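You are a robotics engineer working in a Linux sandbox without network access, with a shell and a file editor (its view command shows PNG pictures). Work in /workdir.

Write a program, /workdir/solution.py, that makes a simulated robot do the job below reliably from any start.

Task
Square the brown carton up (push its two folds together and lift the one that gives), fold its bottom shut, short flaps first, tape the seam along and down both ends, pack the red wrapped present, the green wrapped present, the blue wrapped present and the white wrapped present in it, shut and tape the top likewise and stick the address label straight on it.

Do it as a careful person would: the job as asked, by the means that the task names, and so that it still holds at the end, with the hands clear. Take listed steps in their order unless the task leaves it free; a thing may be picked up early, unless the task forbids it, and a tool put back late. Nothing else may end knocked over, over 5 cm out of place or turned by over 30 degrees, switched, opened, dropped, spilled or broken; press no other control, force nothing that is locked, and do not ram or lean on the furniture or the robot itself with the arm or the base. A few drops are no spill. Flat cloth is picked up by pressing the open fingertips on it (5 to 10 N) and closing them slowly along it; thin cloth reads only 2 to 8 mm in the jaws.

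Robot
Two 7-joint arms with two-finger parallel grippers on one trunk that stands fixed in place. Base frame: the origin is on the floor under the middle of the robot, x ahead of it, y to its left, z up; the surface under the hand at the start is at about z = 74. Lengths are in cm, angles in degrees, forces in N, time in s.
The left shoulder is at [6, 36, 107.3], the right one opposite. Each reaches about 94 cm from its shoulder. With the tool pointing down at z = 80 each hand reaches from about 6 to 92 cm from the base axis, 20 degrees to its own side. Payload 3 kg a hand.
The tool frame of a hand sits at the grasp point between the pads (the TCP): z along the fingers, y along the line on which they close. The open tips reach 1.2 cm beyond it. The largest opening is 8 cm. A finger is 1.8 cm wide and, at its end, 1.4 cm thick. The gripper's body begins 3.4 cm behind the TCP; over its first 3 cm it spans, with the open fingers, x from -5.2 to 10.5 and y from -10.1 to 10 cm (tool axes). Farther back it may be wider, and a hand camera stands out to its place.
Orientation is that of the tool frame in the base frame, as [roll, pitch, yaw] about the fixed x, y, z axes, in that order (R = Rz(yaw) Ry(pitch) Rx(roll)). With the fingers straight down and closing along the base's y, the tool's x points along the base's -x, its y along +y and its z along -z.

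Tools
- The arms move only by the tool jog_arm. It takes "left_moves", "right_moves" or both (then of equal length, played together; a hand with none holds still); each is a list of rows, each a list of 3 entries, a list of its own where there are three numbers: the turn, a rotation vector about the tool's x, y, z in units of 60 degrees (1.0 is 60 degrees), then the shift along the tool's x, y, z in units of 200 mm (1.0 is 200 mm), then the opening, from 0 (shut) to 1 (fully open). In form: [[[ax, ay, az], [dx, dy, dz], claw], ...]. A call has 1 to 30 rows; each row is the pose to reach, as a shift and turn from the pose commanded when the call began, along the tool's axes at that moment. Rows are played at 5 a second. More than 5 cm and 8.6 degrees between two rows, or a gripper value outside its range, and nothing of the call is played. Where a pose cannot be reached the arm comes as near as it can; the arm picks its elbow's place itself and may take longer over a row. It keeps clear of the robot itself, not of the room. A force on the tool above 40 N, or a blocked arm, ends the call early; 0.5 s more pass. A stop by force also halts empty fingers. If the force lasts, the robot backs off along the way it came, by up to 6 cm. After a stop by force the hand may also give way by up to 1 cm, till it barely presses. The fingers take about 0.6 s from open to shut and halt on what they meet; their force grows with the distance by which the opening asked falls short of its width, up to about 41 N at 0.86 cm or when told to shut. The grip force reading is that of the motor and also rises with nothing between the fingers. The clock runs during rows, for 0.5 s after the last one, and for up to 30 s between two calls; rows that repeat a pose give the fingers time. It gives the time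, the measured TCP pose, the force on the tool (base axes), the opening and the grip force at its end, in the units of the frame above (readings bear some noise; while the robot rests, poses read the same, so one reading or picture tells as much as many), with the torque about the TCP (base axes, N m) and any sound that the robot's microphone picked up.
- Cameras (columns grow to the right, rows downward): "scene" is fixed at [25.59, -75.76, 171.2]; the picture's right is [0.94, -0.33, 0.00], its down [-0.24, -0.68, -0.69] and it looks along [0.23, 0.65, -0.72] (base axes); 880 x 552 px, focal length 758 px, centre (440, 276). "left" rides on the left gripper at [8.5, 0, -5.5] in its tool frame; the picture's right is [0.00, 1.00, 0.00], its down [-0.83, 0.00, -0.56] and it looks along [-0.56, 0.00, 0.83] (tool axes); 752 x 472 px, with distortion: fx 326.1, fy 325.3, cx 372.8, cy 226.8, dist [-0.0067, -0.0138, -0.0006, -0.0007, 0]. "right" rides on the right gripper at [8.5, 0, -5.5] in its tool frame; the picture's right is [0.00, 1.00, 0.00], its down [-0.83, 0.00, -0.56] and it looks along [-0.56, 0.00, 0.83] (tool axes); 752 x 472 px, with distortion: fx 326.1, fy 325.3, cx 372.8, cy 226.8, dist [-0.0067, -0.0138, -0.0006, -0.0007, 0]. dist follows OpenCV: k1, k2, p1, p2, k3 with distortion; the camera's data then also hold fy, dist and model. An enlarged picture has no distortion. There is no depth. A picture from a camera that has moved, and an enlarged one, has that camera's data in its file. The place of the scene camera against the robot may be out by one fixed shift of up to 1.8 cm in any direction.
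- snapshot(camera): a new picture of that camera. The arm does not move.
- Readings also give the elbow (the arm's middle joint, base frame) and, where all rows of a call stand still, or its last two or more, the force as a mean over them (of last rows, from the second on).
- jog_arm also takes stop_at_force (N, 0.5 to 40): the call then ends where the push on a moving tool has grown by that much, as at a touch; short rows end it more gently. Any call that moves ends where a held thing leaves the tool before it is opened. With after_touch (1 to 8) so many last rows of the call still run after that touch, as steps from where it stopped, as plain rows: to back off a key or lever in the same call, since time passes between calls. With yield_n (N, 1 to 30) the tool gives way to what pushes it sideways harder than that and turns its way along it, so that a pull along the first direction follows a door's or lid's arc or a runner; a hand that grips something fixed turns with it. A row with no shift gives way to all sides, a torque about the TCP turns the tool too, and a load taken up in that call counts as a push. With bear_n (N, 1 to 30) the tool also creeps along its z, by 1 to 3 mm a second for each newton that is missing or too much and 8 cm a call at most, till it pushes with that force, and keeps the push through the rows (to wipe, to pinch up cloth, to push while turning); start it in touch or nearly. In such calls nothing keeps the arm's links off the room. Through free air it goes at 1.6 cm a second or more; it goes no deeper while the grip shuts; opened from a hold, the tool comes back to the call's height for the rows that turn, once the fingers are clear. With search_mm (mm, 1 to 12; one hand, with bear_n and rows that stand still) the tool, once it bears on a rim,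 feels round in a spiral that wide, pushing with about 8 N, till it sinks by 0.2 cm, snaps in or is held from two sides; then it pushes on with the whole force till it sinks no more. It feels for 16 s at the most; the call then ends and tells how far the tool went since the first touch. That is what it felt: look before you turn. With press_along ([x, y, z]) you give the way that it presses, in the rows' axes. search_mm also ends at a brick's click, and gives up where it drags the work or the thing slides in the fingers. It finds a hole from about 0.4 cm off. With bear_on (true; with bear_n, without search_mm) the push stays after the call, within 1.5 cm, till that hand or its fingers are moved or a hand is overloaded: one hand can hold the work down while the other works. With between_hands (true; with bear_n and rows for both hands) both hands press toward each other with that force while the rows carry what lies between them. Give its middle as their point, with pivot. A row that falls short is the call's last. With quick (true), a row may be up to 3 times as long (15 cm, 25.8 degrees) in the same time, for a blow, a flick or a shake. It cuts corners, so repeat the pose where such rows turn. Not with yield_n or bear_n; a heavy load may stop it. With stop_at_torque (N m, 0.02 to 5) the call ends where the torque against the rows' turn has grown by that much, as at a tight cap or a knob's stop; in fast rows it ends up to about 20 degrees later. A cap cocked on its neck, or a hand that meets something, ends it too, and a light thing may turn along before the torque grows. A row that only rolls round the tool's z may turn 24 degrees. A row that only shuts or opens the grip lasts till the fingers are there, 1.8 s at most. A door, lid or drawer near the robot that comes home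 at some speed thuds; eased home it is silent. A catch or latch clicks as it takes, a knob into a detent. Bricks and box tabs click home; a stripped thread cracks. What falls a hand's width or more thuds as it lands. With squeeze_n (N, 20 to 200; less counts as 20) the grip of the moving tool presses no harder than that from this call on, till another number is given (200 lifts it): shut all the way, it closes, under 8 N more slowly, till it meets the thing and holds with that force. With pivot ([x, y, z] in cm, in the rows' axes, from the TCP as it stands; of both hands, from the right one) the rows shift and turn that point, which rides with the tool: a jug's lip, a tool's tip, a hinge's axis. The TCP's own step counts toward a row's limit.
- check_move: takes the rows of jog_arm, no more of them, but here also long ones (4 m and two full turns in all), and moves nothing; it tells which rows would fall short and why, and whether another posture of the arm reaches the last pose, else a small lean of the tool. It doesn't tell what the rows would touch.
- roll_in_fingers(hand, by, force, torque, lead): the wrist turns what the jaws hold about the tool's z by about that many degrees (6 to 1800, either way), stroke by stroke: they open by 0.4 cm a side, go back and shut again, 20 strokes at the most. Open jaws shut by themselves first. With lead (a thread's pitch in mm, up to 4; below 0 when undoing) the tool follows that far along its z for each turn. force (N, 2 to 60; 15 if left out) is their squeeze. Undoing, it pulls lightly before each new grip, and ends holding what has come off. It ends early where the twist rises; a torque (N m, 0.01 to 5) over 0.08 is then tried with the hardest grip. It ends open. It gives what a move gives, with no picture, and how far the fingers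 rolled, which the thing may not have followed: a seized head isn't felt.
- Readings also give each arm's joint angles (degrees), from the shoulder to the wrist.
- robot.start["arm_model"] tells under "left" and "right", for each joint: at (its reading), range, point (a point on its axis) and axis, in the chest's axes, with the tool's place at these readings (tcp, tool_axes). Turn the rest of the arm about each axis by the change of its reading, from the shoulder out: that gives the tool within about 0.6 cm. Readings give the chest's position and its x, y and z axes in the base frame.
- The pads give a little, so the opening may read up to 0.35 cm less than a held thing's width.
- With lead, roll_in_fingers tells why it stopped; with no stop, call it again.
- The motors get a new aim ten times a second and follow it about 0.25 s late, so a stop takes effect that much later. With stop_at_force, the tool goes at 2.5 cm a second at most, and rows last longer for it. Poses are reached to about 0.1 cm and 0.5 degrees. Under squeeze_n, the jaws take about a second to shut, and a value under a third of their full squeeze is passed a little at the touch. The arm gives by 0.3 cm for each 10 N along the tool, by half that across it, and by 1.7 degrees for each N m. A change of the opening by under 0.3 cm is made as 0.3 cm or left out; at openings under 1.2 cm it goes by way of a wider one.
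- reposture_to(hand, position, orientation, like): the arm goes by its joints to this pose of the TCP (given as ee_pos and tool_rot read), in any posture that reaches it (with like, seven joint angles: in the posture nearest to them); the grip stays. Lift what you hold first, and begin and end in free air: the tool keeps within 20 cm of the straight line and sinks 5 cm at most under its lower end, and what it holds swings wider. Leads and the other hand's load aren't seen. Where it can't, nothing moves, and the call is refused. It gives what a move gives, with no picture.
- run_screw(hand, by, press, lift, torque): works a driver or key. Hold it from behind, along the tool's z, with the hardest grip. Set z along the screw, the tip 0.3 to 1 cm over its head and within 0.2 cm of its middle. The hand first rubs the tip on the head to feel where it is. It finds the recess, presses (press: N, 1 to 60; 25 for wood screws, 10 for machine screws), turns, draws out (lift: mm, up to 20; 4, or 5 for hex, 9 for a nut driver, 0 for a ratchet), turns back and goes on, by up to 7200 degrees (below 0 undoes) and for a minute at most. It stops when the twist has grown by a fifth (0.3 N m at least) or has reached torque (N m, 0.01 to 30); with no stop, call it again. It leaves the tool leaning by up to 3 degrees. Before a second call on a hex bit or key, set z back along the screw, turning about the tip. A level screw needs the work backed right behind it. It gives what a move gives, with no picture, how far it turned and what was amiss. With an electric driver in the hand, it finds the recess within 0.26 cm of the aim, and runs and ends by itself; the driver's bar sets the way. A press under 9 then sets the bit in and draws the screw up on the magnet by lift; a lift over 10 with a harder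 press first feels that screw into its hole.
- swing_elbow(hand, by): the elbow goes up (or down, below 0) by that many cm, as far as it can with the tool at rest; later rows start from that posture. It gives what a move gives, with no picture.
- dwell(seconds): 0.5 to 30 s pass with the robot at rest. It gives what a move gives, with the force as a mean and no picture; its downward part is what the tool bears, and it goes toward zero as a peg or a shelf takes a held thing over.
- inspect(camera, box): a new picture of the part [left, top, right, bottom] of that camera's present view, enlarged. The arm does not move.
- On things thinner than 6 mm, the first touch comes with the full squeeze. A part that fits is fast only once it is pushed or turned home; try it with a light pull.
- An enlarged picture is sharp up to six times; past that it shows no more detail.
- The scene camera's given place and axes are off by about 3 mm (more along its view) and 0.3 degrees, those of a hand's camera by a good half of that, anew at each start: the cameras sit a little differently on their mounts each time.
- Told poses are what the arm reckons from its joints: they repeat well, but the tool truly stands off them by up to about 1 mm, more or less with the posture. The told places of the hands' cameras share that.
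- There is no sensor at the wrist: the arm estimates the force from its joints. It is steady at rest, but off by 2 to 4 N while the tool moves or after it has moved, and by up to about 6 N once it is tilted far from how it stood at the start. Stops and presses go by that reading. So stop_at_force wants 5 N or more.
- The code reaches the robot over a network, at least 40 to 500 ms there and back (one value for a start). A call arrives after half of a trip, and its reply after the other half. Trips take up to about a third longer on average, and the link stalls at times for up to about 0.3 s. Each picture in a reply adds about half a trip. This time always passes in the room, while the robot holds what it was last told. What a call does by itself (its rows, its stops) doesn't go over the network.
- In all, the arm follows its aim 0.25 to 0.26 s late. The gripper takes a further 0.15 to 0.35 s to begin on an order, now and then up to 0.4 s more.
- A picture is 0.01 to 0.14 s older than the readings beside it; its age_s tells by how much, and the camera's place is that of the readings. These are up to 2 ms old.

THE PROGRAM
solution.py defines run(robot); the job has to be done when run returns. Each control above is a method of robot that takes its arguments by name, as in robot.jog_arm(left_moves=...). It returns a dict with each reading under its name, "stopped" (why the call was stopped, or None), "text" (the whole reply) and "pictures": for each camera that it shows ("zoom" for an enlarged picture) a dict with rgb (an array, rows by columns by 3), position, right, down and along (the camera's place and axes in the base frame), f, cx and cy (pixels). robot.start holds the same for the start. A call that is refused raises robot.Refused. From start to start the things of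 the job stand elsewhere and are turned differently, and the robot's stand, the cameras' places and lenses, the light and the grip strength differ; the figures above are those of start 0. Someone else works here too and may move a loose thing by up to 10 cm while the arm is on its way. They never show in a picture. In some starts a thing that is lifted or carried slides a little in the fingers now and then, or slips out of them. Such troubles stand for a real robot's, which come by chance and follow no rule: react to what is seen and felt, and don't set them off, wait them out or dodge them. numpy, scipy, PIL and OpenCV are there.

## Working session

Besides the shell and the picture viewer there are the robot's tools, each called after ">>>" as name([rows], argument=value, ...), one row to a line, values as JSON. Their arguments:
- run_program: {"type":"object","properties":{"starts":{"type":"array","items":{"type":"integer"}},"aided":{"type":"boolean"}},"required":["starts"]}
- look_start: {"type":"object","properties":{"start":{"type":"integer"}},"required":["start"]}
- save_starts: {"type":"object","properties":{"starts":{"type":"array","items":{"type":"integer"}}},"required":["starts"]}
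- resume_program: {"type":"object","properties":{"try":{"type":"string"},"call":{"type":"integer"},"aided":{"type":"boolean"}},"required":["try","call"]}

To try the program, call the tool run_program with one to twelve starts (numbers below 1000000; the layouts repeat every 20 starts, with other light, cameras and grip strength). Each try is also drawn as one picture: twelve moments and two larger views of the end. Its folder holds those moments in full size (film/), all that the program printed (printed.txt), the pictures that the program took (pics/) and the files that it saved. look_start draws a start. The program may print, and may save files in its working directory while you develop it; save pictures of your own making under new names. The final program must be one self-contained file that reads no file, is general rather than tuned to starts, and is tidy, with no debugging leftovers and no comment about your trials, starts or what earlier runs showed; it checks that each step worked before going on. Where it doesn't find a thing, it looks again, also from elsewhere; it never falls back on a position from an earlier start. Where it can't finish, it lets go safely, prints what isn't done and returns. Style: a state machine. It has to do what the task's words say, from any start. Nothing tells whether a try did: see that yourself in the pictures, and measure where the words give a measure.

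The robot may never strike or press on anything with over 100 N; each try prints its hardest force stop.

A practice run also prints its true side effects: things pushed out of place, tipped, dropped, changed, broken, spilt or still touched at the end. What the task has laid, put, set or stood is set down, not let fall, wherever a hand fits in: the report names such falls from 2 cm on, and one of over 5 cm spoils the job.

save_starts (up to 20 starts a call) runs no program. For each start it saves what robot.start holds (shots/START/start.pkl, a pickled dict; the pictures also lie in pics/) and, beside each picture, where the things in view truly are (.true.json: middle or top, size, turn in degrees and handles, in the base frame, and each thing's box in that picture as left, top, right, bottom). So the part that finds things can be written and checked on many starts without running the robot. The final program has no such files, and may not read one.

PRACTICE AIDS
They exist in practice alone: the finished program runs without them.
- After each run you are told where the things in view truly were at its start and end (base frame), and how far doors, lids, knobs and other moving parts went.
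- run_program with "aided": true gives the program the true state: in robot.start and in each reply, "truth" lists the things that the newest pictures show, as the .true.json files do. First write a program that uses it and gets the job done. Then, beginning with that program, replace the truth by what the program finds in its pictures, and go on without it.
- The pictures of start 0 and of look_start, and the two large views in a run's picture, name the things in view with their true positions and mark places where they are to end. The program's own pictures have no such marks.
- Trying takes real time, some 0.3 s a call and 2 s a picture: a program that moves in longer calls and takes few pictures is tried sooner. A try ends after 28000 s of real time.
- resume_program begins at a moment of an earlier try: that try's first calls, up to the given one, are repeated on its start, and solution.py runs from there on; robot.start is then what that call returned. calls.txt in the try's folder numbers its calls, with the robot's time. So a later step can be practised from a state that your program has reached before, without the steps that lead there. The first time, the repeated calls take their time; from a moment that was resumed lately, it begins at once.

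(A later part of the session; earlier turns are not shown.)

```bash
cd /workdir; cat src/p5*.py src/p7*.py
```

```text
# ---------------------------------------------------------------- hand poses

TIP = vec(0, 0, 1.2)
TIP_EDGE = vec(0.9, 0, 1.2)
CAMERA = Pose([8.5, 0, -5.5], np.column_stack([(0, 1, 0), (-0.8268, 0, -0.5625), (-0.5625, 0, 0.8268)]))
SIGN = {LEFT: 1, RIGHT: -1}


def tool(point, R, opening=None, offset=TIP):
    """The hand pose that puts its fingertips (or another point of it) there."""
    return Pose(np.asarray(point, float) - R @ offset, R, opening)


def aim_camera(position, target, up):
    along = unit(np.subtract(target, position))
    downward = unit(along * (up @ along) - up)
    return Pose(position, np.column_stack([np.cross(downward, along), downward, along])) @ CAMERA.inv()


def overlook(sign, centre, z, yaw=65):
    """Fingers down beside the centre, on the left (+1) or right, the camera looking across it."""
    return Pose([*(centre[:2] - 13 * heading(-sign * yaw)[:2]), z], down(-sign * yaw), 8)


# In the flat carton's frame; sign +1 is the fold beside the short panel, the one that gives.

FLAT_HALF, FLAT_CREASE = 18.5, vec(3.5, 0, 0.35)
FOLD_CONTACT = vec(-0.9, 0, 0.5)


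def beside_fold(sign, gap, z=1.4):
    return Pose([-sign * (FLAT_HALF + 0.9 + gap), 0, z], down(90 - 90 * sign), 4)


def fold_lifted(angle, preload):
    return beside_fold(1, -preload).moved(22 * vec(1 - cos(angle), 0, sin(angle)))


def folds_opened(sign, corner, roll, tilt):
    """At a fold while the tube, opened to this corner angle, rolls on its lower crease."""
    if sign > 0:
        point = vec(-22 * cos(corner - roll) - 0.5, 0, 22 * sin(corner - roll))
    else:
        point = vec(15 * cos(roll) + 0.1, 0, 15 * sin(roll) + 0.5)
    return tool(FLAT_CREASE + point, rot(Y, -sign * tilt) @ down(90 - 90 * sign), 4, FOLD_CONTACT)


def at_lying_flap(out, rise, pitch=62, opening=5):
    """In a frame on the crease of the lying tube's upper bottom flap, x into the tube."""
    return Pose([-out, 0, rise], rot(Y, -pitch) @ down(-90), opening)


# In the standing carton's frame.

def against_flap(angle, radius, tilt, half_width, face):
    """(inward, up) from the crease of a fingertip that touches a flap's outer (+1) or inner (-1) face."""
    normal, corner = vec(cos(angle), -sin(angle)), half_width * vec(cos(tilt), sin(tilt))
    on_flap = radius * vec(sin(angle), cos(angle)) - (face + 1) * SKIN * normal
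    return on_flap - face * corner * np.clip(3 * normal @ corner, -1, 1)


def at_short(end, inward, z):
    """Shut fingers over a short flap; the long flap passes between them and the camera."""
    return tool([end * (11 - inward), 3.7, z], rot(Y, 35 * end) @ down(-90), 0)


def push_short(end, angle):
    return at_short(end, *against_flap(angle, np.interp(angle, (90, 128), (4.5, 4)), 35, 1.4, 1))


def at_long(side, inward, z, tilt):
    return tool([0, side * (7.5 - inward), z + LONG_CREASE], rot(X, -side * tilt) @ down(-90 * side), 0)


def push_long_in(side, angle):
    radius, tilt = np.interp(angle, (-20, 0, 50, 90), (7, 6.5, 6.5, 5)), np.interp(angle, (30, 90), (35, 50))
    return at_long(side, *against_flap(angle, radius, tilt, 0.9, 1), tilt)


def push_long_out(side, angle):
    return at_long(side, *against_flap(angle, 6, 10, 0.9, -1), 10)


def on_long_flap(angle, radius):
    """(distance from the seam, height) of a point on a long flap's outer face."""
    return (HALF_WIDTH - radius * sin(angle) + SKIN * cos(angle),
            LONG_CREASE + radius * cos(angle) + SKIN * sin(angle))


def pinch_right_flap(angle):
    return Pose([0, -HALF_WIDTH + 5.5 * sin(angle), 5.9], down(0), 4)


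def press_short_flaps(z, y=4.5, lean=0):
    return tool([0, y, z], rot(X, -lean) @ down(-90), 8)


def on_right_edge(angle, rise):
    """Shut fingertips on the free edge of the right long flap."""
    y, z = on_long_flap(angle, FLAP)
    return tool([0, -y, z + rise], rot(X, np.interp(angle, (0, 24, 48), (20, 35, 40))) @ down(90), 0)


def on_long_flaps(angle, rise=0):
    """At the near end, one finger on each long flap."""
    y, z = on_long_flap(angle, 5.3)
    return tool([-7, 0, z + rise], rot(Y, -15) @ down(0), min(2 * y, 8), TIP_EDGE)


def hold_beside_tape(rise):
    return tool([5, 4.5, LID + rise], rot(X, -25) @ down(-90), 5, TIP_EDGE)


GUN_GRIP = Pose([-5, -1.77, 0], down(0))


def gun_on_lid(x, rise, tilt):
    """The gun's frame with its roller's axis at x on the seam, the handle tilted toward -x."""
    return tool([x, 0, LID + rise], rot(Y, -tilt) @ np.column_stack([-Z, X, -Y]), offset=GUN_ROLLER)


FLIP_GRIP_Z, FLIP_Z, FLIP_END_Z = TABLE + 11.2, TABLE + 18.5, TABLE + 6.7


def squeeze_wall(side, z, turn, gap):
    """Open fingertips on a long wall of a carton turned about its cross axis; z counts from the frame."""
    tilt = 15 * cos(turn)
    point = [0, side * (HALF_WIDTH + SKIN + gap + 0.9 * abs(sin(tilt))), 0]
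    return Pose([0, 0, z], rot(Y, turn)) @ tool(point, rot(X, -side * (90 - tilt)) @ down(-90 * side), 8)


def lay_label(angle, opening=0, back=0):
    """Holding the label's near end while the rest, standing on its far end, is tipped to this angle."""
    bend = [5.2 - 7.6 * cos(angle), 3.6, LID + 7.6 * sin(angle)]
    return tool(bend, rot(Y, -38 - 12 * angle / 57) @ down(-90), opening, TIP + (2.4 + back) * Z)


def at_label(inward, rise, pitch, opening):
    """In the label's frame, with the fingertips this far past its free end."""
    return tool([LABEL[0, 0] + inward, 0, rise], rot(Y, pitch - 90) @ down(-90), opening)


def leaning(yaw, lean):
    """Like down(yaw), with the hand leaning away from its camera."""
    return down(yaw) @ rot(Y, lean)


# ---------------------------------------------------------------- the robot

class Trouble(Exception):
    """A step did not work."""


class Arms:
    """Moves the hands through poses in the base frame and keeps their readings."""

    def __init__(self, robot):
        self.robot, self.sounds, self.table_colour = robot, [], {}
        self.read(robot.start)
        self.aim, self.trail = dict(self.pose), []

    def read(self, reply):
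        self.sounds += str(reply.get('heard') or '').replace(',', ' ').split()
        if 'left_ee_pos' in reply:
            self.pose = {hand: Pose(reply[f'{hand}_ee_pos'],
                                    Rotation.from_euler('xyz', reply[f'{hand}_tool_rot'], degrees=True).as_matrix(),
                                    reply[f'{hand}_opening']) for hand in HANDS}
            self.force = {hand: np.array(reply[f'{hand}_force']) for hand in HANDS}
            self.joints = {hand: np.array(reply[f'{hand}_joint angles']) for hand in HANDS}

    def call(self, tool_name, **arguments):
        try:
            reply = getattr(self.robot, tool_name)(**arguments)
        except self.robot.Refused as refusal:
            raise Trouble(f'{tool_name} was refused: {refusal}')
        self.read(reply)
        return reply

    def rows(self, paths, step, turn):
        """The hands' paths in step with each other, cut into rows of at most step cm and turn degrees."""
        rows = [dict(self.aim)]
        for index in range(max(map(len, paths.values()))):
            start = rows[-1]
            goal = {**start, **{hand: path[min(index, len(path) - 1)] for hand, path in paths.items()}}
            count = int(np.ceil(max(max(np.divide(start[hand].gap(goal[hand]), (step, turn))) for hand in paths)
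                                - 1e-6)) or 1
            rows += [{hand: start[hand].toward(goal[hand], share) for hand in HANDS}
                     for share in np.arange(1, count + 1) / count]
        return rows[1:]

    def move(self, left=None, right=None, step=4, turn=8, **options):
        """Go through these poses; True if stop_at_force ended the move at a touch."""
        paths = {hand: path if isinstance(path, list) else [path]
                 for hand, path in zip(HANDS, (left, right)) if path is not None}
        rows = self.rows(paths, step, turn)
        for part in np.array_split(rows, -(-len(rows) // 30)):
            moves = {f'{hand}_moves': [self.jog_row(hand, row[hand]) for row in part] for hand in paths}
            reply = self.call('jog_arm', **moves, **options)
            problem = reply['stopped'] or next((key for key in reply if 'out of reach' in key), None)
            passed = [self.aim, *part]
            if not problem:
                self.trail += passed[:-1]
                self.aim = dict(part[-1])
                continue
            nearest = np.argmin([sum(row[hand].gap(self.pose[hand])[0] for hand in paths) for row in passed])
            self.trail += passed[:nearest]
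            self.aim = {**self.aim, **{hand: self.pose[hand].jaws(passed[nearest][hand].opening) for hand in paths}}
            if 'as much as was asked' in problem:
                return True
            raise Trouble(problem.split(';')[0])
        return False

    def jog_row(self, hand, pose):
        change = self.aim[hand].inv() @ pose
        return [(rotvec(change.R) / 60).tolist(), (change.p / 20).tolist(), float(np.clip(pose.opening / 8, 0, 1))]

    def move_both(self, frame, pose_of, stations, **options):
        """Mirrored moves: pose_of(sign, *station) in the frame, for each station in turn."""
        return self.move(**{hand: [frame @ pose_of(sign, *np.atleast_1d(station)) for station in stations]
                            for hand, sign in SIGN.items()}, **options)

    def travel(self, above, **goals):
        """Up to this height, across, and down to the goals, which lie in free air."""
        self.move(**{hand: [self.aim[hand].up(max(above - self.aim[hand].p[2], 0)),
                            goal.up(max(above - goal.p[2], 0)), goal] for hand, goal in goals.items()})
        self.trail = []

    def withdraw(self):
        """Back the way the hands came since they last travelled, which also puts back what they took."""
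        trail, self.trail = self.trail[::-1], []
        if trail:
            self.move(**{hand: [row[hand] for row in trail] for hand in HANDS})
        self.trail = []

    def grip(self, hand, opening, **options):
        """The opening that the fingers come to."""
        self.move(**{hand: self.aim[hand].jaws(opening)}, **options)
        return self.pose[hand].opening

    def unwind(self):
        """With the fingers down in free air: bring arms that have wound themselves up back to elbow up."""
        for hand, sign in SIGN.items():
            aim, third = self.aim[hand], 10 + 10 * sign
            if abs(self.joints[hand][2] - third) > 25 or abs(self.joints[hand][4]) > 60:
                like = [0, 10, third, 115, 0, 55, float(sign * bearing(-aim.R[:, 0]) + 20)]
                self.call('reposture_to', hand=hand, position=aim.p.tolist(), like=like,
                          orientation=Rotation.from_matrix(aim.R).as_euler('xyz', degrees=True).tolist())

    def look(self, hand, hidden=()):
        other = LEFT if hand == RIGHT else RIGHT
        picture = self.call('snapshot', camera=hand)['pictures'][hand]
        view = View(picture, hand_at(self.pose[hand])[:3] + hand_at(self.pose[other]) + list(hidden))
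        if hand not in self.table_colour:
            self.table_colour[hand] = view.table_colour()
        view.balance(self.table_colour[hand])
        return view
```

```bash
cd /workdir; cat src/p1*.py src/p4*.py src/p6*.py
```

```text
"""Square, tape, pack and label a carton with two arms. Units: cm, degrees, N."""
from collections import Counter
from copy import copy

import cv2
import numpy as np
from scipy.spatial.transform import Rotation

LEFT, RIGHT = HANDS = ('left', 'right')
X, Y, Z = np.eye(3)
TABLE = 74.0


# ---------------------------------------------------------------- geometry

def vec(*values):
    return np.array(values, float)


def unit(v):
    return np.asarray(v, float) / np.linalg.norm(v)


def sin(angle):
    return np.sin(np.radians(angle))


def cos(angle):
    return np.cos(np.radians(angle))


def wrap(angle, period=360):
    return (angle + period / 2) % period - period / 2


def heading(angle):
    return vec(cos(angle), sin(angle), 0)


def bearing(v):
    return np.degrees(np.arctan2(v[1], v[0]))


def rot(axis, angle):
    x, y, z = unit(axis)
    cross = np.array([[0, -z, y], [z, 0, -x], [-y, x, 0]])
    return np.eye(3) + sin(angle) * cross + (1 - cos(angle)) * cross @ cross


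def rotvec(R):
    return np.degrees(Rotation.from_matrix(R).as_rotvec())


def down(yaw=0):
    """Fingers straight down, the hand camera looking along the heading yaw."""
    return np.column_stack([-heading(yaw), heading(yaw + 90), -Z])


class Pose:
    """A rigid frame, for a hand also with an opening. `pose @ other` maps poses, points or lists of them."""

    def __init__(self, p, R=np.eye(3), opening=None):
        self.p, self.R, self.opening = np.array(p, float), R, opening

    def __matmul__(self, other):
        if isinstance(other, list):
            return [self @ item for item in other]
        if isinstance(other, Pose):
            return Pose(self.p + self.R @ other.p, self.R @ other.R, other.opening)
        return np.asarray(other, float) @ self.R.T + self.p

    @property
    def yaw(self):
        return bearing(self.R[:, 0])

    def inv(self):
        return Pose(-self.R.T @ self.p, self.R.T)

    def jaws(self, opening):
        return Pose(self.p, self.R, opening)

    def moved(self, shift):
        return Pose(self.p + shift, self.R, self.opening)

    def up(self, rise):
        return self.moved(Z * rise)

    def at_height(self, z):
        return self.up(z - self.p[2])

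    def toward(self, other, share):
        turn = Rotation.from_rotvec(np.radians(share * rotvec(self.R.T @ other.R)))
        opening = self.opening
        if opening is not None and other.opening is not None:
            opening += share * (other.opening - opening)
        return Pose(self.p + share * (other.p - self.p), self.R @ turn.as_matrix(), opening)

    def gap(self, other):
        return np.linalg.norm(self.p - other.p), np.linalg.norm(rotvec(self.R.T @ other.R))


def level(x, y, yaw, z=TABLE):
    return Pose([x, y, z], rot(Z, yaw))


def box(xs, ys, zs):
    return np.array([(x, y, z) for x in xs for y in ys for z in zs], float)


def drum(x, y, radius, zs):
    return np.array([(x + radius * cos(a), y + radius * sin(a), z) for z in zs for a in range(0, 360, 15)])


def climb(score, start, steps, rounds=4):
    """Pattern search for the highest score, halving the steps after each round."""
    best, steps = np.array(start, float), np.array(steps, float)
    top = score(best)
    for _ in range(rounds):
        moves = [sign * step for step in np.diag(steps) if step.any() for sign in (1, -1)]
        for _ in range(25):
            before = top
            for move in moves:
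                value = score(best + move)
                if value > top:
                    best, top = best + move, value
            if top == before:
                break
        steps /= 2
    return best, top


# ---------------------------------------------------------------- the carton
# Its frame lies in the middle of the upper short creases, x along the long walls. Flap angles count inward
# from upright. Side +1 is the long flap at +y, end +1 the short flap at +x.

HALF_LENGTH, HALF_WIDTH, SKIN, FLAP = 11.2, 7.7, 0.2, 7.5
LONG_CREASE, LID = 0.35, 0.6
ON_FLAPS, ON_BOTTOM = TABLE + 17.3, TABLE + 9.95


class Carton:
    """The standing carton: its frame, its shear and the angles of its upper flaps."""

    def __init__(self, frame, shear=0, long=(0, 0), short=(0, 0)):
        self.frame, self.shear = frame, shear
        self.long, self.short = dict(zip((1, -1), long)), dict(zip((1, -1), short))

    @classmethod
    def of(cls, params, z):
        return cls(level(*params[:3], z), params[3], params[4:6], params[6:8])

    def params(self):
        return vec(*self.frame.p[:2], self.frame.yaw, self.shear, *self.long.values(), *self.short.values())

    def solids(self):
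        across = heading(90 - self.shear)
        body = box((-HALF_LENGTH - SKIN, HALF_LENGTH + SKIN), (-HALF_WIDTH - SKIN, HALF_WIDTH + SKIN),
                   (TABLE - self.frame.p[2], LONG_CREASE)) @ np.array([X, across, Z])
        solids = [body]
        for sign in (1, -1):
            solids.append(flap_solid(sign * HALF_WIDTH * across + LONG_CREASE * Z, -sign * X, 11, self.long[sign]))
            solids.append(flap_solid(sign * HALF_LENGTH * X, sign * across, 7.3, self.short[sign]))
        return self.frame @ solids

    def placed(self, frame):
        return Carton(frame, self.shear, self.long.values(), self.short.values())


def fit_carton(views, guess):
    """The carton near this guess that fills the most cardboard in the pictures: (area, carton, match)."""
    evidence = [cardboard(view) * view.seen for view in views]

    def model(params):
        return Carton.of(params, guess.frame.p[2]).solids()

    def area(params):
        solids = model(params)
        return sum(image[view.cover(solids)].sum() for view, image in zip(views, evidence))
    params, _ = fit(views, cardboard, model, guess.params(), (3, 3, 8, 0, 0, 0, 0, 0))
    for flap, lowest in enumerate((-70, -70, 0, 0), 4):
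        other = max((np.r_[params[:flap], angle, params[flap + 1:]] for angle in range(lowest, 91, 10)), key=area)
        if area(other) > area(params) + 250:
            params = other
    params, match = fit(views, cardboard, model, params, (0.5, 0.5, 2, 4, 6, 6, 6, 6))
    return area(params), Carton.of(params, guess.frame.p[2]), match


def best_carton(views, guesses):
    _, carton, match = max((fit_carton(views, guess) for guess in guesses), key=lambda result: result[0])
    return carton if match > 0.6 else None


def flap_solid(crease, axis, half_width, angle):
    turn = rot(axis, -angle)
    axes = np.array([axis, turn @ np.cross(Z, axis), turn @ Z])
    return crease + box((-half_width, half_width), (-SKIN, SKIN), (0, FLAP)) @ axes


def lying_solid(x, y, yaw, corner):
    """The carton as a tube on its front wall, opened to this corner angle; x, y is that wall's middle."""
    lean = 2 * HALF_WIDTH * vec(cos(corner), 0, sin(corner))
    wall = box((-HALF_LENGTH - 0.1, HALF_LENGTH + 0.1), (-12.5, 12.5), (0,))
    return level(x, y, yaw) @ np.vstack([wall, wall + lean + 2 * SKIN * Z])


def find_lying_carton(views, flat):
    """(x, y, yaw, corner angle) of the opened tube that was this flat carton."""
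    start = (*(flat @ vec(-7.5, 0, 0))[:2], flat.yaw, 65)
    params, match = fit(views, cardboard, lambda p: [lying_solid(*p)], start, (3, 3, 8, 12))
    return params if match > 0.6 and params[3] > 35 else None


# ---------------------------------------------------------------- room to work in

SHOULDER = {LEFT: vec(6, 36, 107.3), RIGHT: vec(6, -36, 107.3)}
EASY_REACH = (36, 73)
WALL = box((0, 120), (0, 50), (0, 100))
LEAFLET = box((0, 15), (-21, 21), (0, 28.2))


def cloud(solids):
    """Points about 1.5 cm apart on the lines between each solid's corners, as far as they are low enough to hit."""
    points = []
    for solid in solids:
        first, second = np.triu_indices(len(solid))
        shares = np.linspace(0, 1, 7)[:, None, None]
        points.append((solid[first] * shares + solid[second] * (1 - shares)).reshape(-1, 3))
    points = np.concatenate(points)
    rim = np.concatenate(solids)
    points = np.vstack([rim, points[np.unique(np.floor(points / 2.5), axis=0, return_index=True)[1]]])
    return points[points[:, 2] < TABLE + 30]


class Scene:
    """Where the things around the carton are."""

    def __init__(self):
        self.edge = self.right_end = self.left_end = None
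        self.leaflet = self.gun = self.label = self.feeder = self.board = None
        self.presents = {}

    def small_things(self):
        things = [(self.feeder, FEEDER), (self.label, LABEL), (self.board, BOARD)]
        things += [(self.gun, part) for part in (GUN_HANDLE, GUN_ROLL, GUN_NOSE)]
        things += [(frame, present_solid(PRESENTS[name])) for name, frame in self.presents.items()]
        return [(frame, solid) for frame, solid in things if frame is not None]

    def obstacles(self):
        things = self.small_things() + [(level(0, self.left_end, 0), WALL)]
        if self.leaflet:
            things.append((self.leaflet @ Pose([0, 0, 0], rot(Y, LEAFLET_LEAN)), LEAFLET))
        return things

    def clearances(self, points):
        """Distance of the points from each obstacle, below 0 inside it."""
        distances = []
        for frame, solid in self.obstacles():
            local = frame.inv() @ points
            beyond = np.maximum(solid.min(0) - local, local - solid.max(0))
            if solid is GUN_ROLL:
                beyond = np.c_[np.hypot(*(local - solid.mean(0))[:, :2].T) - 5.4, beyond[:, 2]]
            distances.append((np.linalg.norm(np.maximum(beyond, 0), axis=1) + np.minimum(beyond.max(1), 0)).min())
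        return np.array(distances)

    def crowding(self, points):
        return np.sum(np.maximum(2.5 - self.clearances(points), 0) ** 2)

    def best_place(self, poses, solids, yaws, wish):
        """(x, y, yaw) of a level frame in which these (hand, pose) pairs and solids have room and easy reach."""
        points = cloud(solids + [solid for _, pose in poses for solid in hand_at(pose)])
        wrists = np.array([pose @ (-21 * Z) for _, pose in poses])
        shoulders = np.array([SHOULDER[hand] for hand, _ in poses])

        def comfort(p):
            frame = level(*p, 0)
            reach = np.linalg.norm(frame @ wrists - shoulders, axis=1)
            excess = vec((EASY_REACH[0] - reach.min()) / 4, (reach.max() - EASY_REACH[1]) / 3,
                         self.edge + 15 - p[0], yaws[0] - p[2], p[2] - yaws[1])
            detour = np.sum(((p - wish) / (30, 30, 60)) ** 2)
            return -self.crowding(frame @ points) - np.sum(np.maximum(excess, 0) ** 2) - detour
        starts = box(self.edge + np.arange(15, 30, 4), wish[1] + np.arange(-12, 13, 4), np.linspace(*yaws, 4))
        tries = [climb(comfort, start, (2, 2, 4), 3) for start in sorted(starts, key=comfort)[-3:]]
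        return max(tries, key=lambda result: result[1])[0]

    def place_for_squaring(self, flat):
        table = level(0, 0, 0)
        poses = [(hand, table @ beside_fold(sign, 1)) for hand, sign in SIGN.items()]
        poses.append((LEFT, level(-1, -5, 90, TABLE + 14) @ at_lying_flap(12, 0)))
        return level(*self.best_place(poses, [table @ FLAT], (-95, -72), vec(*flat.p[:2], -85)))

    def way_to_slide(self, flat, goal):
        """Frames of the flat carton on a way that bends round what it would meet."""
        outline = cloud([FLAT])

        def way(bend):
            return [flat.toward(goal, share).moved(vec(*bend, 0) * sin(180 * share))
                    for share in np.linspace(0, 1, 13)[1:]]
        bend, _ = climb(lambda b: -sum(self.crowding(frame @ outline) for frame in way(b)) - b @ b / 4,
                        (0, 0), (2, 2), 2)
        return way(bend)

    def place_for_taping(self, z, wish):
        """For the bottom, with the carton on its flaps, there must also be room to turn it over."""
        frame = level(0, 0, 0, z)
        guns = frame @ [gun_on_lid(*at) for at in ((14, -5, 0), (14, 4, 0), (-12, -5, 52), (-15, -5, 30))]
        poses = [(RIGHT, gun @ GUN_GRIP) for gun in guns]
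        solids = [solid for gun in guns for solid in gun_solids(gun)] + [drum(0, 0, 14, (TABLE, TABLE + 8))]
        if z == ON_FLAPS:
            poses += [(hand, squeeze_wall(sign, height, turn, 1.5)) for hand, sign in SIGN.items()
                      for height, turn in ((FLIP_GRIP_Z, 0), (FLIP_END_Z, 180))]
            solids.append(box((-11, 11), (-15.5, 15.5), (TABLE + 6, TABLE + 10)))
        return level(*self.best_place(poses, solids, (0, 21 if z == ON_FLAPS else 40), vec(*wish[:2], 15)), z)
```

```bash
cd /workdir; cat dev/probe.py; cat tools/sub.py; cat dev/gap.py; grep -n "def fold_long" -A48 dev/job.py | head -150
```

```text
"""Instrumentation around dev/main.py: log.txt (calls), brief.txt (states, estimates vs truth), look_N.pkl, state_N.pkl."""
import sys, glob, pickle, shutil, time, traceback, os, numpy as np
import main as M
from gap import armgap
from main import *
class S: state=''; n=0; t=0; truth={}; now={}; elbow=0; looks=[]; minm=(99,'')
LOG=open('log.txt','a'); BR=open('brief.txt','a')
def log(*a): print(*a,file=LOG,flush=True)
def brief(*a): print(*a,file=BR,flush=True); log('==',*a)
r1=lambda v,d=1: str(np.round(np.asarray(v,float),d).tolist()).replace(' ','')
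ri=lambda v: str(np.round(np.asarray(v,float)).astype(int).tolist()).replace(' ','')
RANGE=np.array([[-164,164],[-99,99],[-164,164],[6,174],[-164,164],[-33,179],[-209,119]])
def key(t): return t['name']+(str(t['size'][0]) if t['name']=='wrapped present' else '')
call0=Arms.call
def call(self,name,**k):
    S.n+=1; f=sys._getframe(1); where=[]
    while f:
        if isinstance(f.f_locals.get('self'),Job) and f.f_code.co_name not in('run','f'): where.append('%s:%d'%(f.f_code.co_name,f.f_lineno))
        f=f.f_back
    try: r=call0(self,name,**k)
    except Trouble as e: brief(f'#{S.n} REFUSED',where[:2],str(e)[:200]); raise
    S.t=r.get('t',S.t)
    if r.get('truth'): S.now={key(t):t for t in r['truth']}; S.truth.update(S.now)
    if name in('snapshot','inspect'): log(f'#{S.n} {name} {k.get("camera")}',' '.join(where[:2])); return r
    hands=[h for h in HANDS if h+'_moves' in k or k.get('hand')==h]
    extra=[str(r['stopped'])[:130]] if r.get('stopped') else []
    extra+=[k_+':'+str(v)[:120] for k_,v in r.items() if 'out of reach' in k_ or k_=='heard' and v]
    o=[f'#{S.n} t{S.t:.0f}',name[:3] if name!='jog_arm' else '',' '.join(where[:2])]
    for h in hands:
        o.append(f'| {h[0]}{r1(self.pose[h].p)} F{ri(self.force[h])} o{self.pose[h].opening} q{ri(self.joints[h])}')
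        m=np.minimum(self.joints[h]-RANGE[:,0],RANGE[:,1]-self.joints[h])
        if m.min()<S.minm[0]: S.minm=(round(m.min()),f'{h[0]}J{m.argmin()+1}#{S.n}')
    g=armgap(self.joints[LEFT],self.joints[RIGHT])
    if g[0]<2.5: extra.append('armgap %.1f %s'%g)
    S.elbow=max(S.elbow,r['left_elbow'][1]); log(*o,*extra)
    odd=[e for e in extra if 'as much as was asked' not in e and not set(e[6:].replace(',',' ').split())<={'rip','snap'}]
    big=[h[0]+ri(self.force[h]) for h in HANDS if np.linalg.norm(self.force[h])>19]
    if odd or big: brief(f'#{S.n}',where[:2],*odd,*big)
    return r
Arms.call=call
from gap import gap as handgap
rows0=Arms.rows
def rows(self,paths,step,turn):
    R=rows0(self,paths,step,turn); worst=(3,'')
    for row in R[::2]+R[-1:]:
        p={**self.aim,**row}
        if p[LEFT].gap(p[RIGHT])[0]<32: worst=min(worst,handgap(p[LEFT],p[RIGHT],worst[0]))
    if worst[0]<2.2 and 'fold_short' not in S.state: brief(f'#{S.n+1} gap',*worst)
    return R
Arms.rows=rows
look0=Arms.look
def look(self,hand,hidden=()):
    v=look0(self,hand,hidden); v.n=S.n
    pickle.dump(dict(hand=hand,pose=self.pose,hidden=list(hidden),colour=self.table_colour[hand],truth=S.now,position=v.position),open(f'look_{S.n}.pkl','wb'))
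    return v
Arms.look=look
def true_carton(T,like):
    try:
        f=vec(*T['brown carton']['centre']); yaw=T['brown carton']['yaw']; th=T['brown carton left wall']['now']
        b=vec(*T['brown carton back wall']['centre']); c=(f+b)/2
    except KeyError: return None
    return c,wrap(yaw-like,180)+like,th
def flaps(T,z):
    e='bottom' if z>88 else 'top'
    return ri([T.get(f'brown carton {w} {e} flap',{}).get('now',999) for w in('front','back','left','right')])
fit0=M.fit_carton
def fitc(views,guess):
    a,c,m=fit0(views,guess); c.match=m; S.last=c if not getattr(S,'last',None) or a>S.area else S.last; S.area=max(a,getattr(S,'area',-1e9)); return a,c,m
M.fit_carton=fitc
best0=M.best_carton
def best(views,guesses):
    S.last=None; S.area=-1e9; got=best0(views,guesses); c=S.last; m=c.match; p=c.params(); T=S.truth; tc=true_carton(T,p[2])
    o=[f' #{S.n} carton',r1(p[:3]),'z%.0f'%c.frame.p[2],'sh%.0f'%p[3],'L'+ri(p[4:6]),'S'+ri(p[6:]),'m%.2f'%m]
    if tc: o+=['| err',r1(c.frame.R.T@(c.frame.p-tc[0]-4.7*Z)),'%.1f'%(p[2]-tc[1]),'th%.0f'%tc[2],flaps(T,c.frame.p[2])]
    brief(*o); pickle.dump(dict(looks=[v.n for v in views],guesses=guesses,got=c,truth=dict(T)),open(f'fit_{S.n}.pkl','wb')); return got
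M.best_carton=best
def spy(name,truth):
    f0=getattr(M,name)
    def f(*a,**k):
        r=f0(*a,**k)
        try: e=truth(r,*a)
        except Exception as x: e=''
        if e is not None: brief(f' #{S.n}',name,a[1] if name=='find_present' else '','NONE' if r is None else (r1([*r.p[:2],r.yaw]) if isinstance(r,Pose) else r1(r)),e)
        return r
    setattr(M,name,f)
def off(r,k,turn=0,per=360,d=(0,0,0),quiet=True):
    t=S.truth[k]; c=level(*t['centre'][:2],t['yaw'])@vec(*d)
    if r is None: return 'true'+r1(t['centre'])+str(t['yaw'])+' tilt'+str(t.get('tilt'))
    e=[r.p[0]-c[0],r.p[1]-c[1],wrap(r.yaw-t['yaw']-turn,per)]
    return None if quiet and max(map(abs,e[:2]))<0.5 and abs(e[2])<2.5 else 'err'+r1(e)+' z%.1f'%t['centre'][2]
spy('find_flat_carton',lambda r,*a: off(r,'brown carton',d=(7.5,0,0),quiet=False))
spy('find_lying_carton',lambda r,*a: r1(S.truth['brown carton']['centre'])+str(S.truth['brown carton']['yaw'])+' th%.0f'%S.truth['brown carton left wall']['now'])
spy('find_gun',lambda r,*a: off(r,'red tape gun'))
spy('find_label',lambda r,*a: off(r,'address label',90))
spy('find_label_on_lid',lambda r,*a: off(r,'address label',90,180,quiet=False)+' tilt%d'%S.truth['address label']['tilt'])
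spy('find_present',lambda r,v,n,*a: off(r,'wrapped present%.1f'%PRESENTS[n][0],0,90 if n=='green' else 180))
def stowed(job):
    K=job.carton.frame.at_height(TABLE); o=[]
    for n,s in PRESENTS.items():
        t=S.truth.get('wrapped present%.1f'%s[0])
        if t and f'pack the {n} present' in job.done: o.append(n[0]+r1(K.inv()@vec(*t['centre']))+'t%d'%t['tilt'])
    return ' '.join(o)
STATES='survey slide_carton square stand_up fold_short_flaps fold_long_flaps hold_flaps_shut take_gun tape check_taped turn_over open_long_flaps pack raise_long_flaps take_label stick_label look_again'.split()
class Stop(BaseException): pass
def run(robot,stop=None,states=STATES,first=None):
    shutil.copy(M.__file__,'main_used.py'); job=Job(robot); state='survey'; t0=time.time()
    S.t=robot.start['t']
    if S.t>0.5:
        for f in sorted(glob.glob('/workdir/runs/*/state_*_*.pkl'),key=os.path.getmtime,reverse=True):
            if f.endswith('_%.1f.pkl'%S.t):
                d=pickle.load(open(f,'rb'))
                if all(d['arms']['pose'][h].gap(job.arms.pose[h])[0]<0.3 for h in HANDS): break
        else: raise SystemExit('no saved state')
        job.__dict__.update(d['job']); job.arms.__dict__.update(d['arms']); S.n=d['n']; S.truth=d['truth']; state=first or d['state']
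    def wrap_state(name):
        f0=getattr(Job,name)
        def f(self):
            pickle.dump(dict(job={k:v for k,v in self.__dict__.items() if k!='arms'},arms={k:v for k,v in self.arms.__dict__.items() if k!='robot'},n=S.n,truth=S.truth,state=name),open('state_%d_%.1f.pkl'%(S.n,S.t),'wb'))
            brief(f'>{name} #{S.n} t{S.t:.0f}',stowed(self) if name in('raise_long_flaps','take_label') else '')
            S.state=name
            if stop and stop(name,self): raise Stop
            try: return f0(self)
            except Trouble as e: brief(f'TROUBLE #{S.n}',name,str(e)[:150]); raise
        f.__name__=name; setattr(Job,name,f)
    for name in states: wrap_state(name)
    try: job.run(getattr(job,state))
    except Stop: pass
    except Exception: brief(traceback.format_exc()[-900:]); raise
    finally: brief(f'END #{S.n} t{S.t:.0f} real{time.time()-t0:.0f} elbow{S.elbow:.0f}/{job.scene.left_end or 0:.0f} margin{S.minm} done{len(job.done)}')
def sub(f,a,b):
    s=open(f).read(); assert s.count(a)==1,(f,a,s.count(a)); open(f,'w').write(s.replace(a,b))
def between(f,a,b,new):
    s=open(f).read(); i=s.index(a); j=s.index(b,i+1) if b else len(s); open(f,'w').write(s[:i]+new+s[j:])
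P={n:__import__('glob').glob('/workdir/src/p%d*.py'%n)[0] for n in range(1,9)}
from main import *
from scipy.optimize import nnls
NAMES='f1 f2 body box cam wrist'.split()
def dist(A,B):
    D=(A[:,None]-B[None]).reshape(-1,3)
    w,_=nnls(np.vstack([D.T,1e3*np.ones(len(D))]),vec(0,0,0,1e3),maxiter=3000); return np.linalg.norm(w@D/w.sum())
def gap(L,R,limit=6):
    best=(limit,'')
    for a,A in zip(NAMES,hand_at(L)):
        for b,B in zip(NAMES,hand_at(R)):
            ca,cb=A.mean(0),B.mean(0); u=unit(cb-ca)
            if (B@u).min()-(A@u).max()>best[0]: continue
            d=dist(A[::2] if a=='wrist' else A,B[::2] if b=='wrist' else B)
            if d<best[0]: best=(round(d,1),a+'-'+b)
    return best
import pickle
AM=pickle.load(open('/workdir/shots/0/start.pkl','rb'))['arm_model']
def joints_at(h,q):
    m=AM[h]; R=np.eye(3); p=np.zeros(3); P=[];A=[]
    for i in range(7):
        a=unit(m['axis'][i]); c=np.array(m['point'][i]); P.append(R@c+p+vec(0,0,107.28)); A.append(R@a)
        Q=rot(a,q[i]-m['at'][i]); p=p+R@(c-Q@c); R=R@Q
    return np.array(P),np.array(A),Pose(R@np.array(m['tcp'])+p+vec(0,0,107.28),R@np.array(m['tool_axes']).T,4)
def links(h,q):
    P,A,T=joints_at(h,q); z=T.R[:,2]
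    return dict(upper=np.array([P[1],P[3]]),fore=np.array([P[3],P[5]-20*A[4]*np.sign(A[4]@(P[5]-P[3])),P[5]]),j6=np.array([P[5]-4*A[5],P[5]+4*A[5],P[6]]),j7=np.array([P[6]-5*z,P[6]+9*z]),cam=hand_at(T)[4],body=hand_at(T)[2])
RAD=dict(upper=6.5,fore=6,j6=5,j7=4.5,cam=0,body=0)
def armgap(ql,qr):
    L,R=links(LEFT,ql),links(RIGHT,qr)
    return min((round(dist(L[a],R[b])-RAD[a]-RAD[b],1),a+'-'+b) for a in L for b in R if RAD[a]+RAD[b]>0)
63:def fold_long(b,K):
64-    press=lambda z: (K@tool([0,4,z],down(-90)),8)
65-    b.go(left=press(11),right=edge_pose(K,-1,0,11)); b.go(left=press(6),right=edge_pose(K,-1,0,8.5))
66-    b.go(left=press(0.3),step=0.8)
67-    start_long(b,K,'right',-1); b.snap('left'); b.show('first')
68-    b.go(left=[press(11),edge_pose(K,1,0,11),edge_pose(K,1,0,8.5)],right=[long_arc(K,-1,65,6.4,55)]+[long_arc(K,-1,a,6.2,55) for a in (75,85)])
69-    start_long(b,K,'left',1); b.snap('left'); b.show('second')
70-    b.go(left=[long_arc(K,1,a,6.2,55) for a in (70,75,80,85,88,90)],right=[long_arc(K,-1,a,6.2,55) for a in (85,85,85,85,88,90)]); b.snap('left'); b.show('both')
71-    b.go(left=[long_arc(K,1,a,6.2,55) for a in (75,60,40)]+[long_pose(K,1,0,11)],right=[long_arc(K,-1,a,6.2,55) for a in (75,60,40)]+[long_pose(K,-1,0,11)],step=1.5)
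72-    b.snap('left'); b.show('rest')
73-from gunk import gun_at, grip as gun_grip
74-def hold_pose(K,x,z,T=20,c=5): return (K@tool([x,0,z],rot(Y,-T)@down(0),vec(0.9,0,1.2)),c)
75-def squeeze_pose(C,side,tilt,gap,c=8):
76-    """C: frame on the turning axis, turning with the carton; fingertips gap outside the long wall"""
77-    R=rot(X,-side*(90-tilt))@down(-90*side)
78-    return (C@tool([0,side*(7.9+gap),0.9*(1-np.clip(tilt/5,-1,1))*0-0.0],R,TIP)).moved(C.R@vec(0,side*0.9*abs(np.sin(np.radians(tilt))),0)),c
79-def flip(b,centre,H,top=91.9,zg=85.2,T=15,g0=-0.8):
80-    C=lambda z,a: Pose([centre[0],centre[1],z],rot(Z,H)@rot(Y,a))
81-    def both(*a,**k): return b.go(**{h:[squeeze_pose(C(z,t),s,T*np.cos(np.radians(t)),g) for z,t,g in a] for h,s in (('left',1),('right',-1))},**k)
82-    both((zg+14,0,4)); both((zg,0,2),step=3); both((zg,0,0.3),(zg,0,g0),step=0.4)
83-    both((92.5,0,g0),step=1.5)
84-    both(*[(92.5,a,g0) for a in np.linspace(0,90,16)[1:]]); b.snap('left'); b.show('90')
85-    both(*[(92.5,a,g0) for a in np.linspace(90,180,16)[1:]]); b.snap('left'); b.show('180')
86-    zf=TABLE+top-zg
87-    both((zf+1.5,180,g0),step=1.2); both((zf-0.1,180,g0),step=0.3); both((zf,180,2),step=0.5); both((zf+4,180,4),(zf+22,180,8))
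88-    both(*[(zf+22,a,8) for a in (150,120,90)])
89-def splay_pose(K,side,a,r=6,T=10):
90-    t=np.radians(a); m=vec(np.cos(t),-np.sin(t)); e=0.9*vec(np.cos(np.radians(T)),np.sin(np.radians(T)))
91-    corner=r*vec(np.sin(t),np.cos(t))
92-    return long_pose(K,side,*(corner+e*np.clip(m@e*3,-1,1)),T=T)
93-def splay_long(b,K):
94-    def both(f,*a,**k): return b.go(**{h:[f(K,e,*x) for x in a] for h,e in (('left',1),('right',-1))},**k)
95-    both(long_pose,(2,11,15)); both(long_pose,(2,5.5,15),step=2)
96-    both(splay_pose,*[(a,) for a in np.linspace(0,-60,11)]); b.snap('left'); b.show('60')
97-    both(splay_pose,*[(a,) for a in np.linspace(-60,-125,11)[1:]]); b.snap('left'); b.show('125')
98-    both(splay_pose,(-100,),(-75,),(-50,),step=1.5); both(long_pose,(-5,14,10)); b.snap('left'); b.show('rest')
99-def lean(yaw,phi):
100-    d=-heading(yaw); t=np.radians(phi)
101-    return frame(-Z*np.cos(t)+d*np.sin(t),d)
102-PLAN=[('7.0',-0.0,15,1.6,-1.3,74.4,1.0),('5.0',0,20,-1.0,3.6,74.4,0.7),('6.6',0,0,1.4,-3.6,77.8,0.5),('5.6',0,10,-1.0,3.6,78.2,0.5)]
103-def pack(b,K):
104-    K=Pose([K.p[0],K.p[1],0],K.R)
105-    for key,_,phi,off,y,floor,drop in PLAN:
106-        t=[v for k,v in b.truth.items() if k.startswith('wrapped present['+key)][0]
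107-        L,W,Hh=t['size']; c=vec(*t['centre']); yaw=wrap(t['yaw']+90,180)-90
108-        G=Pose(c-heading(yaw)*off+Z*(Hh/2-0.6),lean(yaw,phi))
109-        b.go(left=[(G.moved([0,0,22]),W+1.8)]); b.go(left=[G.moved([0,0,3])]); b.go(left=G,step=0.7)
110-        b.grip('left',0,squeeze_n=20); b.go(left=[G.moved([0,0,3]),G.moved([0,0,22])])
111-        P=K@Pose([0,y+off,floor+Hh-0.6+drop],lean(-90,phi))
--
171:def fold_long2(b,K):
172-    press=lambda z: (K@tool([0,4.3,z],down(-90)),8)
173-    b.go(left=press(11),right=rim_pose(K,0,4)); b.go(left=press(6),right=rim_pose(K,0,1))
174-    b.go(left=press(-0.3),step=0.8)
175-    b.go(right=rim_pose(K,0,-0.5),step=0.3)
176-    b.go(right=[rim_pose(K,a,-0.5,20+a/3) for a in np.linspace(0,32,9)[1:]]); b.snap('left'); b.show('first')
177-    b.go(left=press(11),step=2.5)
178-    b.go(left=[sweep_pose(K,0,6,2.5)])
179-    b.go(right=[rim_pose(K,a,-0.4,30) for a in np.linspace(32,80,11)[1:]]+[rim_pose(K,80,0.2,40),rim_pose(K,85,0.2,40,r=6),rim_pose(K,90,0.3,40,r=5),rim_pose(K,90,-0.1,40,r=5)],step=0.7); b.snap('left'); b.show('anchored')
180-    b.go(left=sweep_pose(K,0,0,2.5),step=2)
181-    b.go(left=[sweep_pose(K,a) for a in np.linspace(0,90,19)]+[sweep_pose(K,90,-0.4)],step=0.8); b.snap('left'); b.show('second')
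182-    b.go(right=[rim_pose(K,90,3,40,r=5),rim_pose(K,90,12,20,r=0)],step=2)
```

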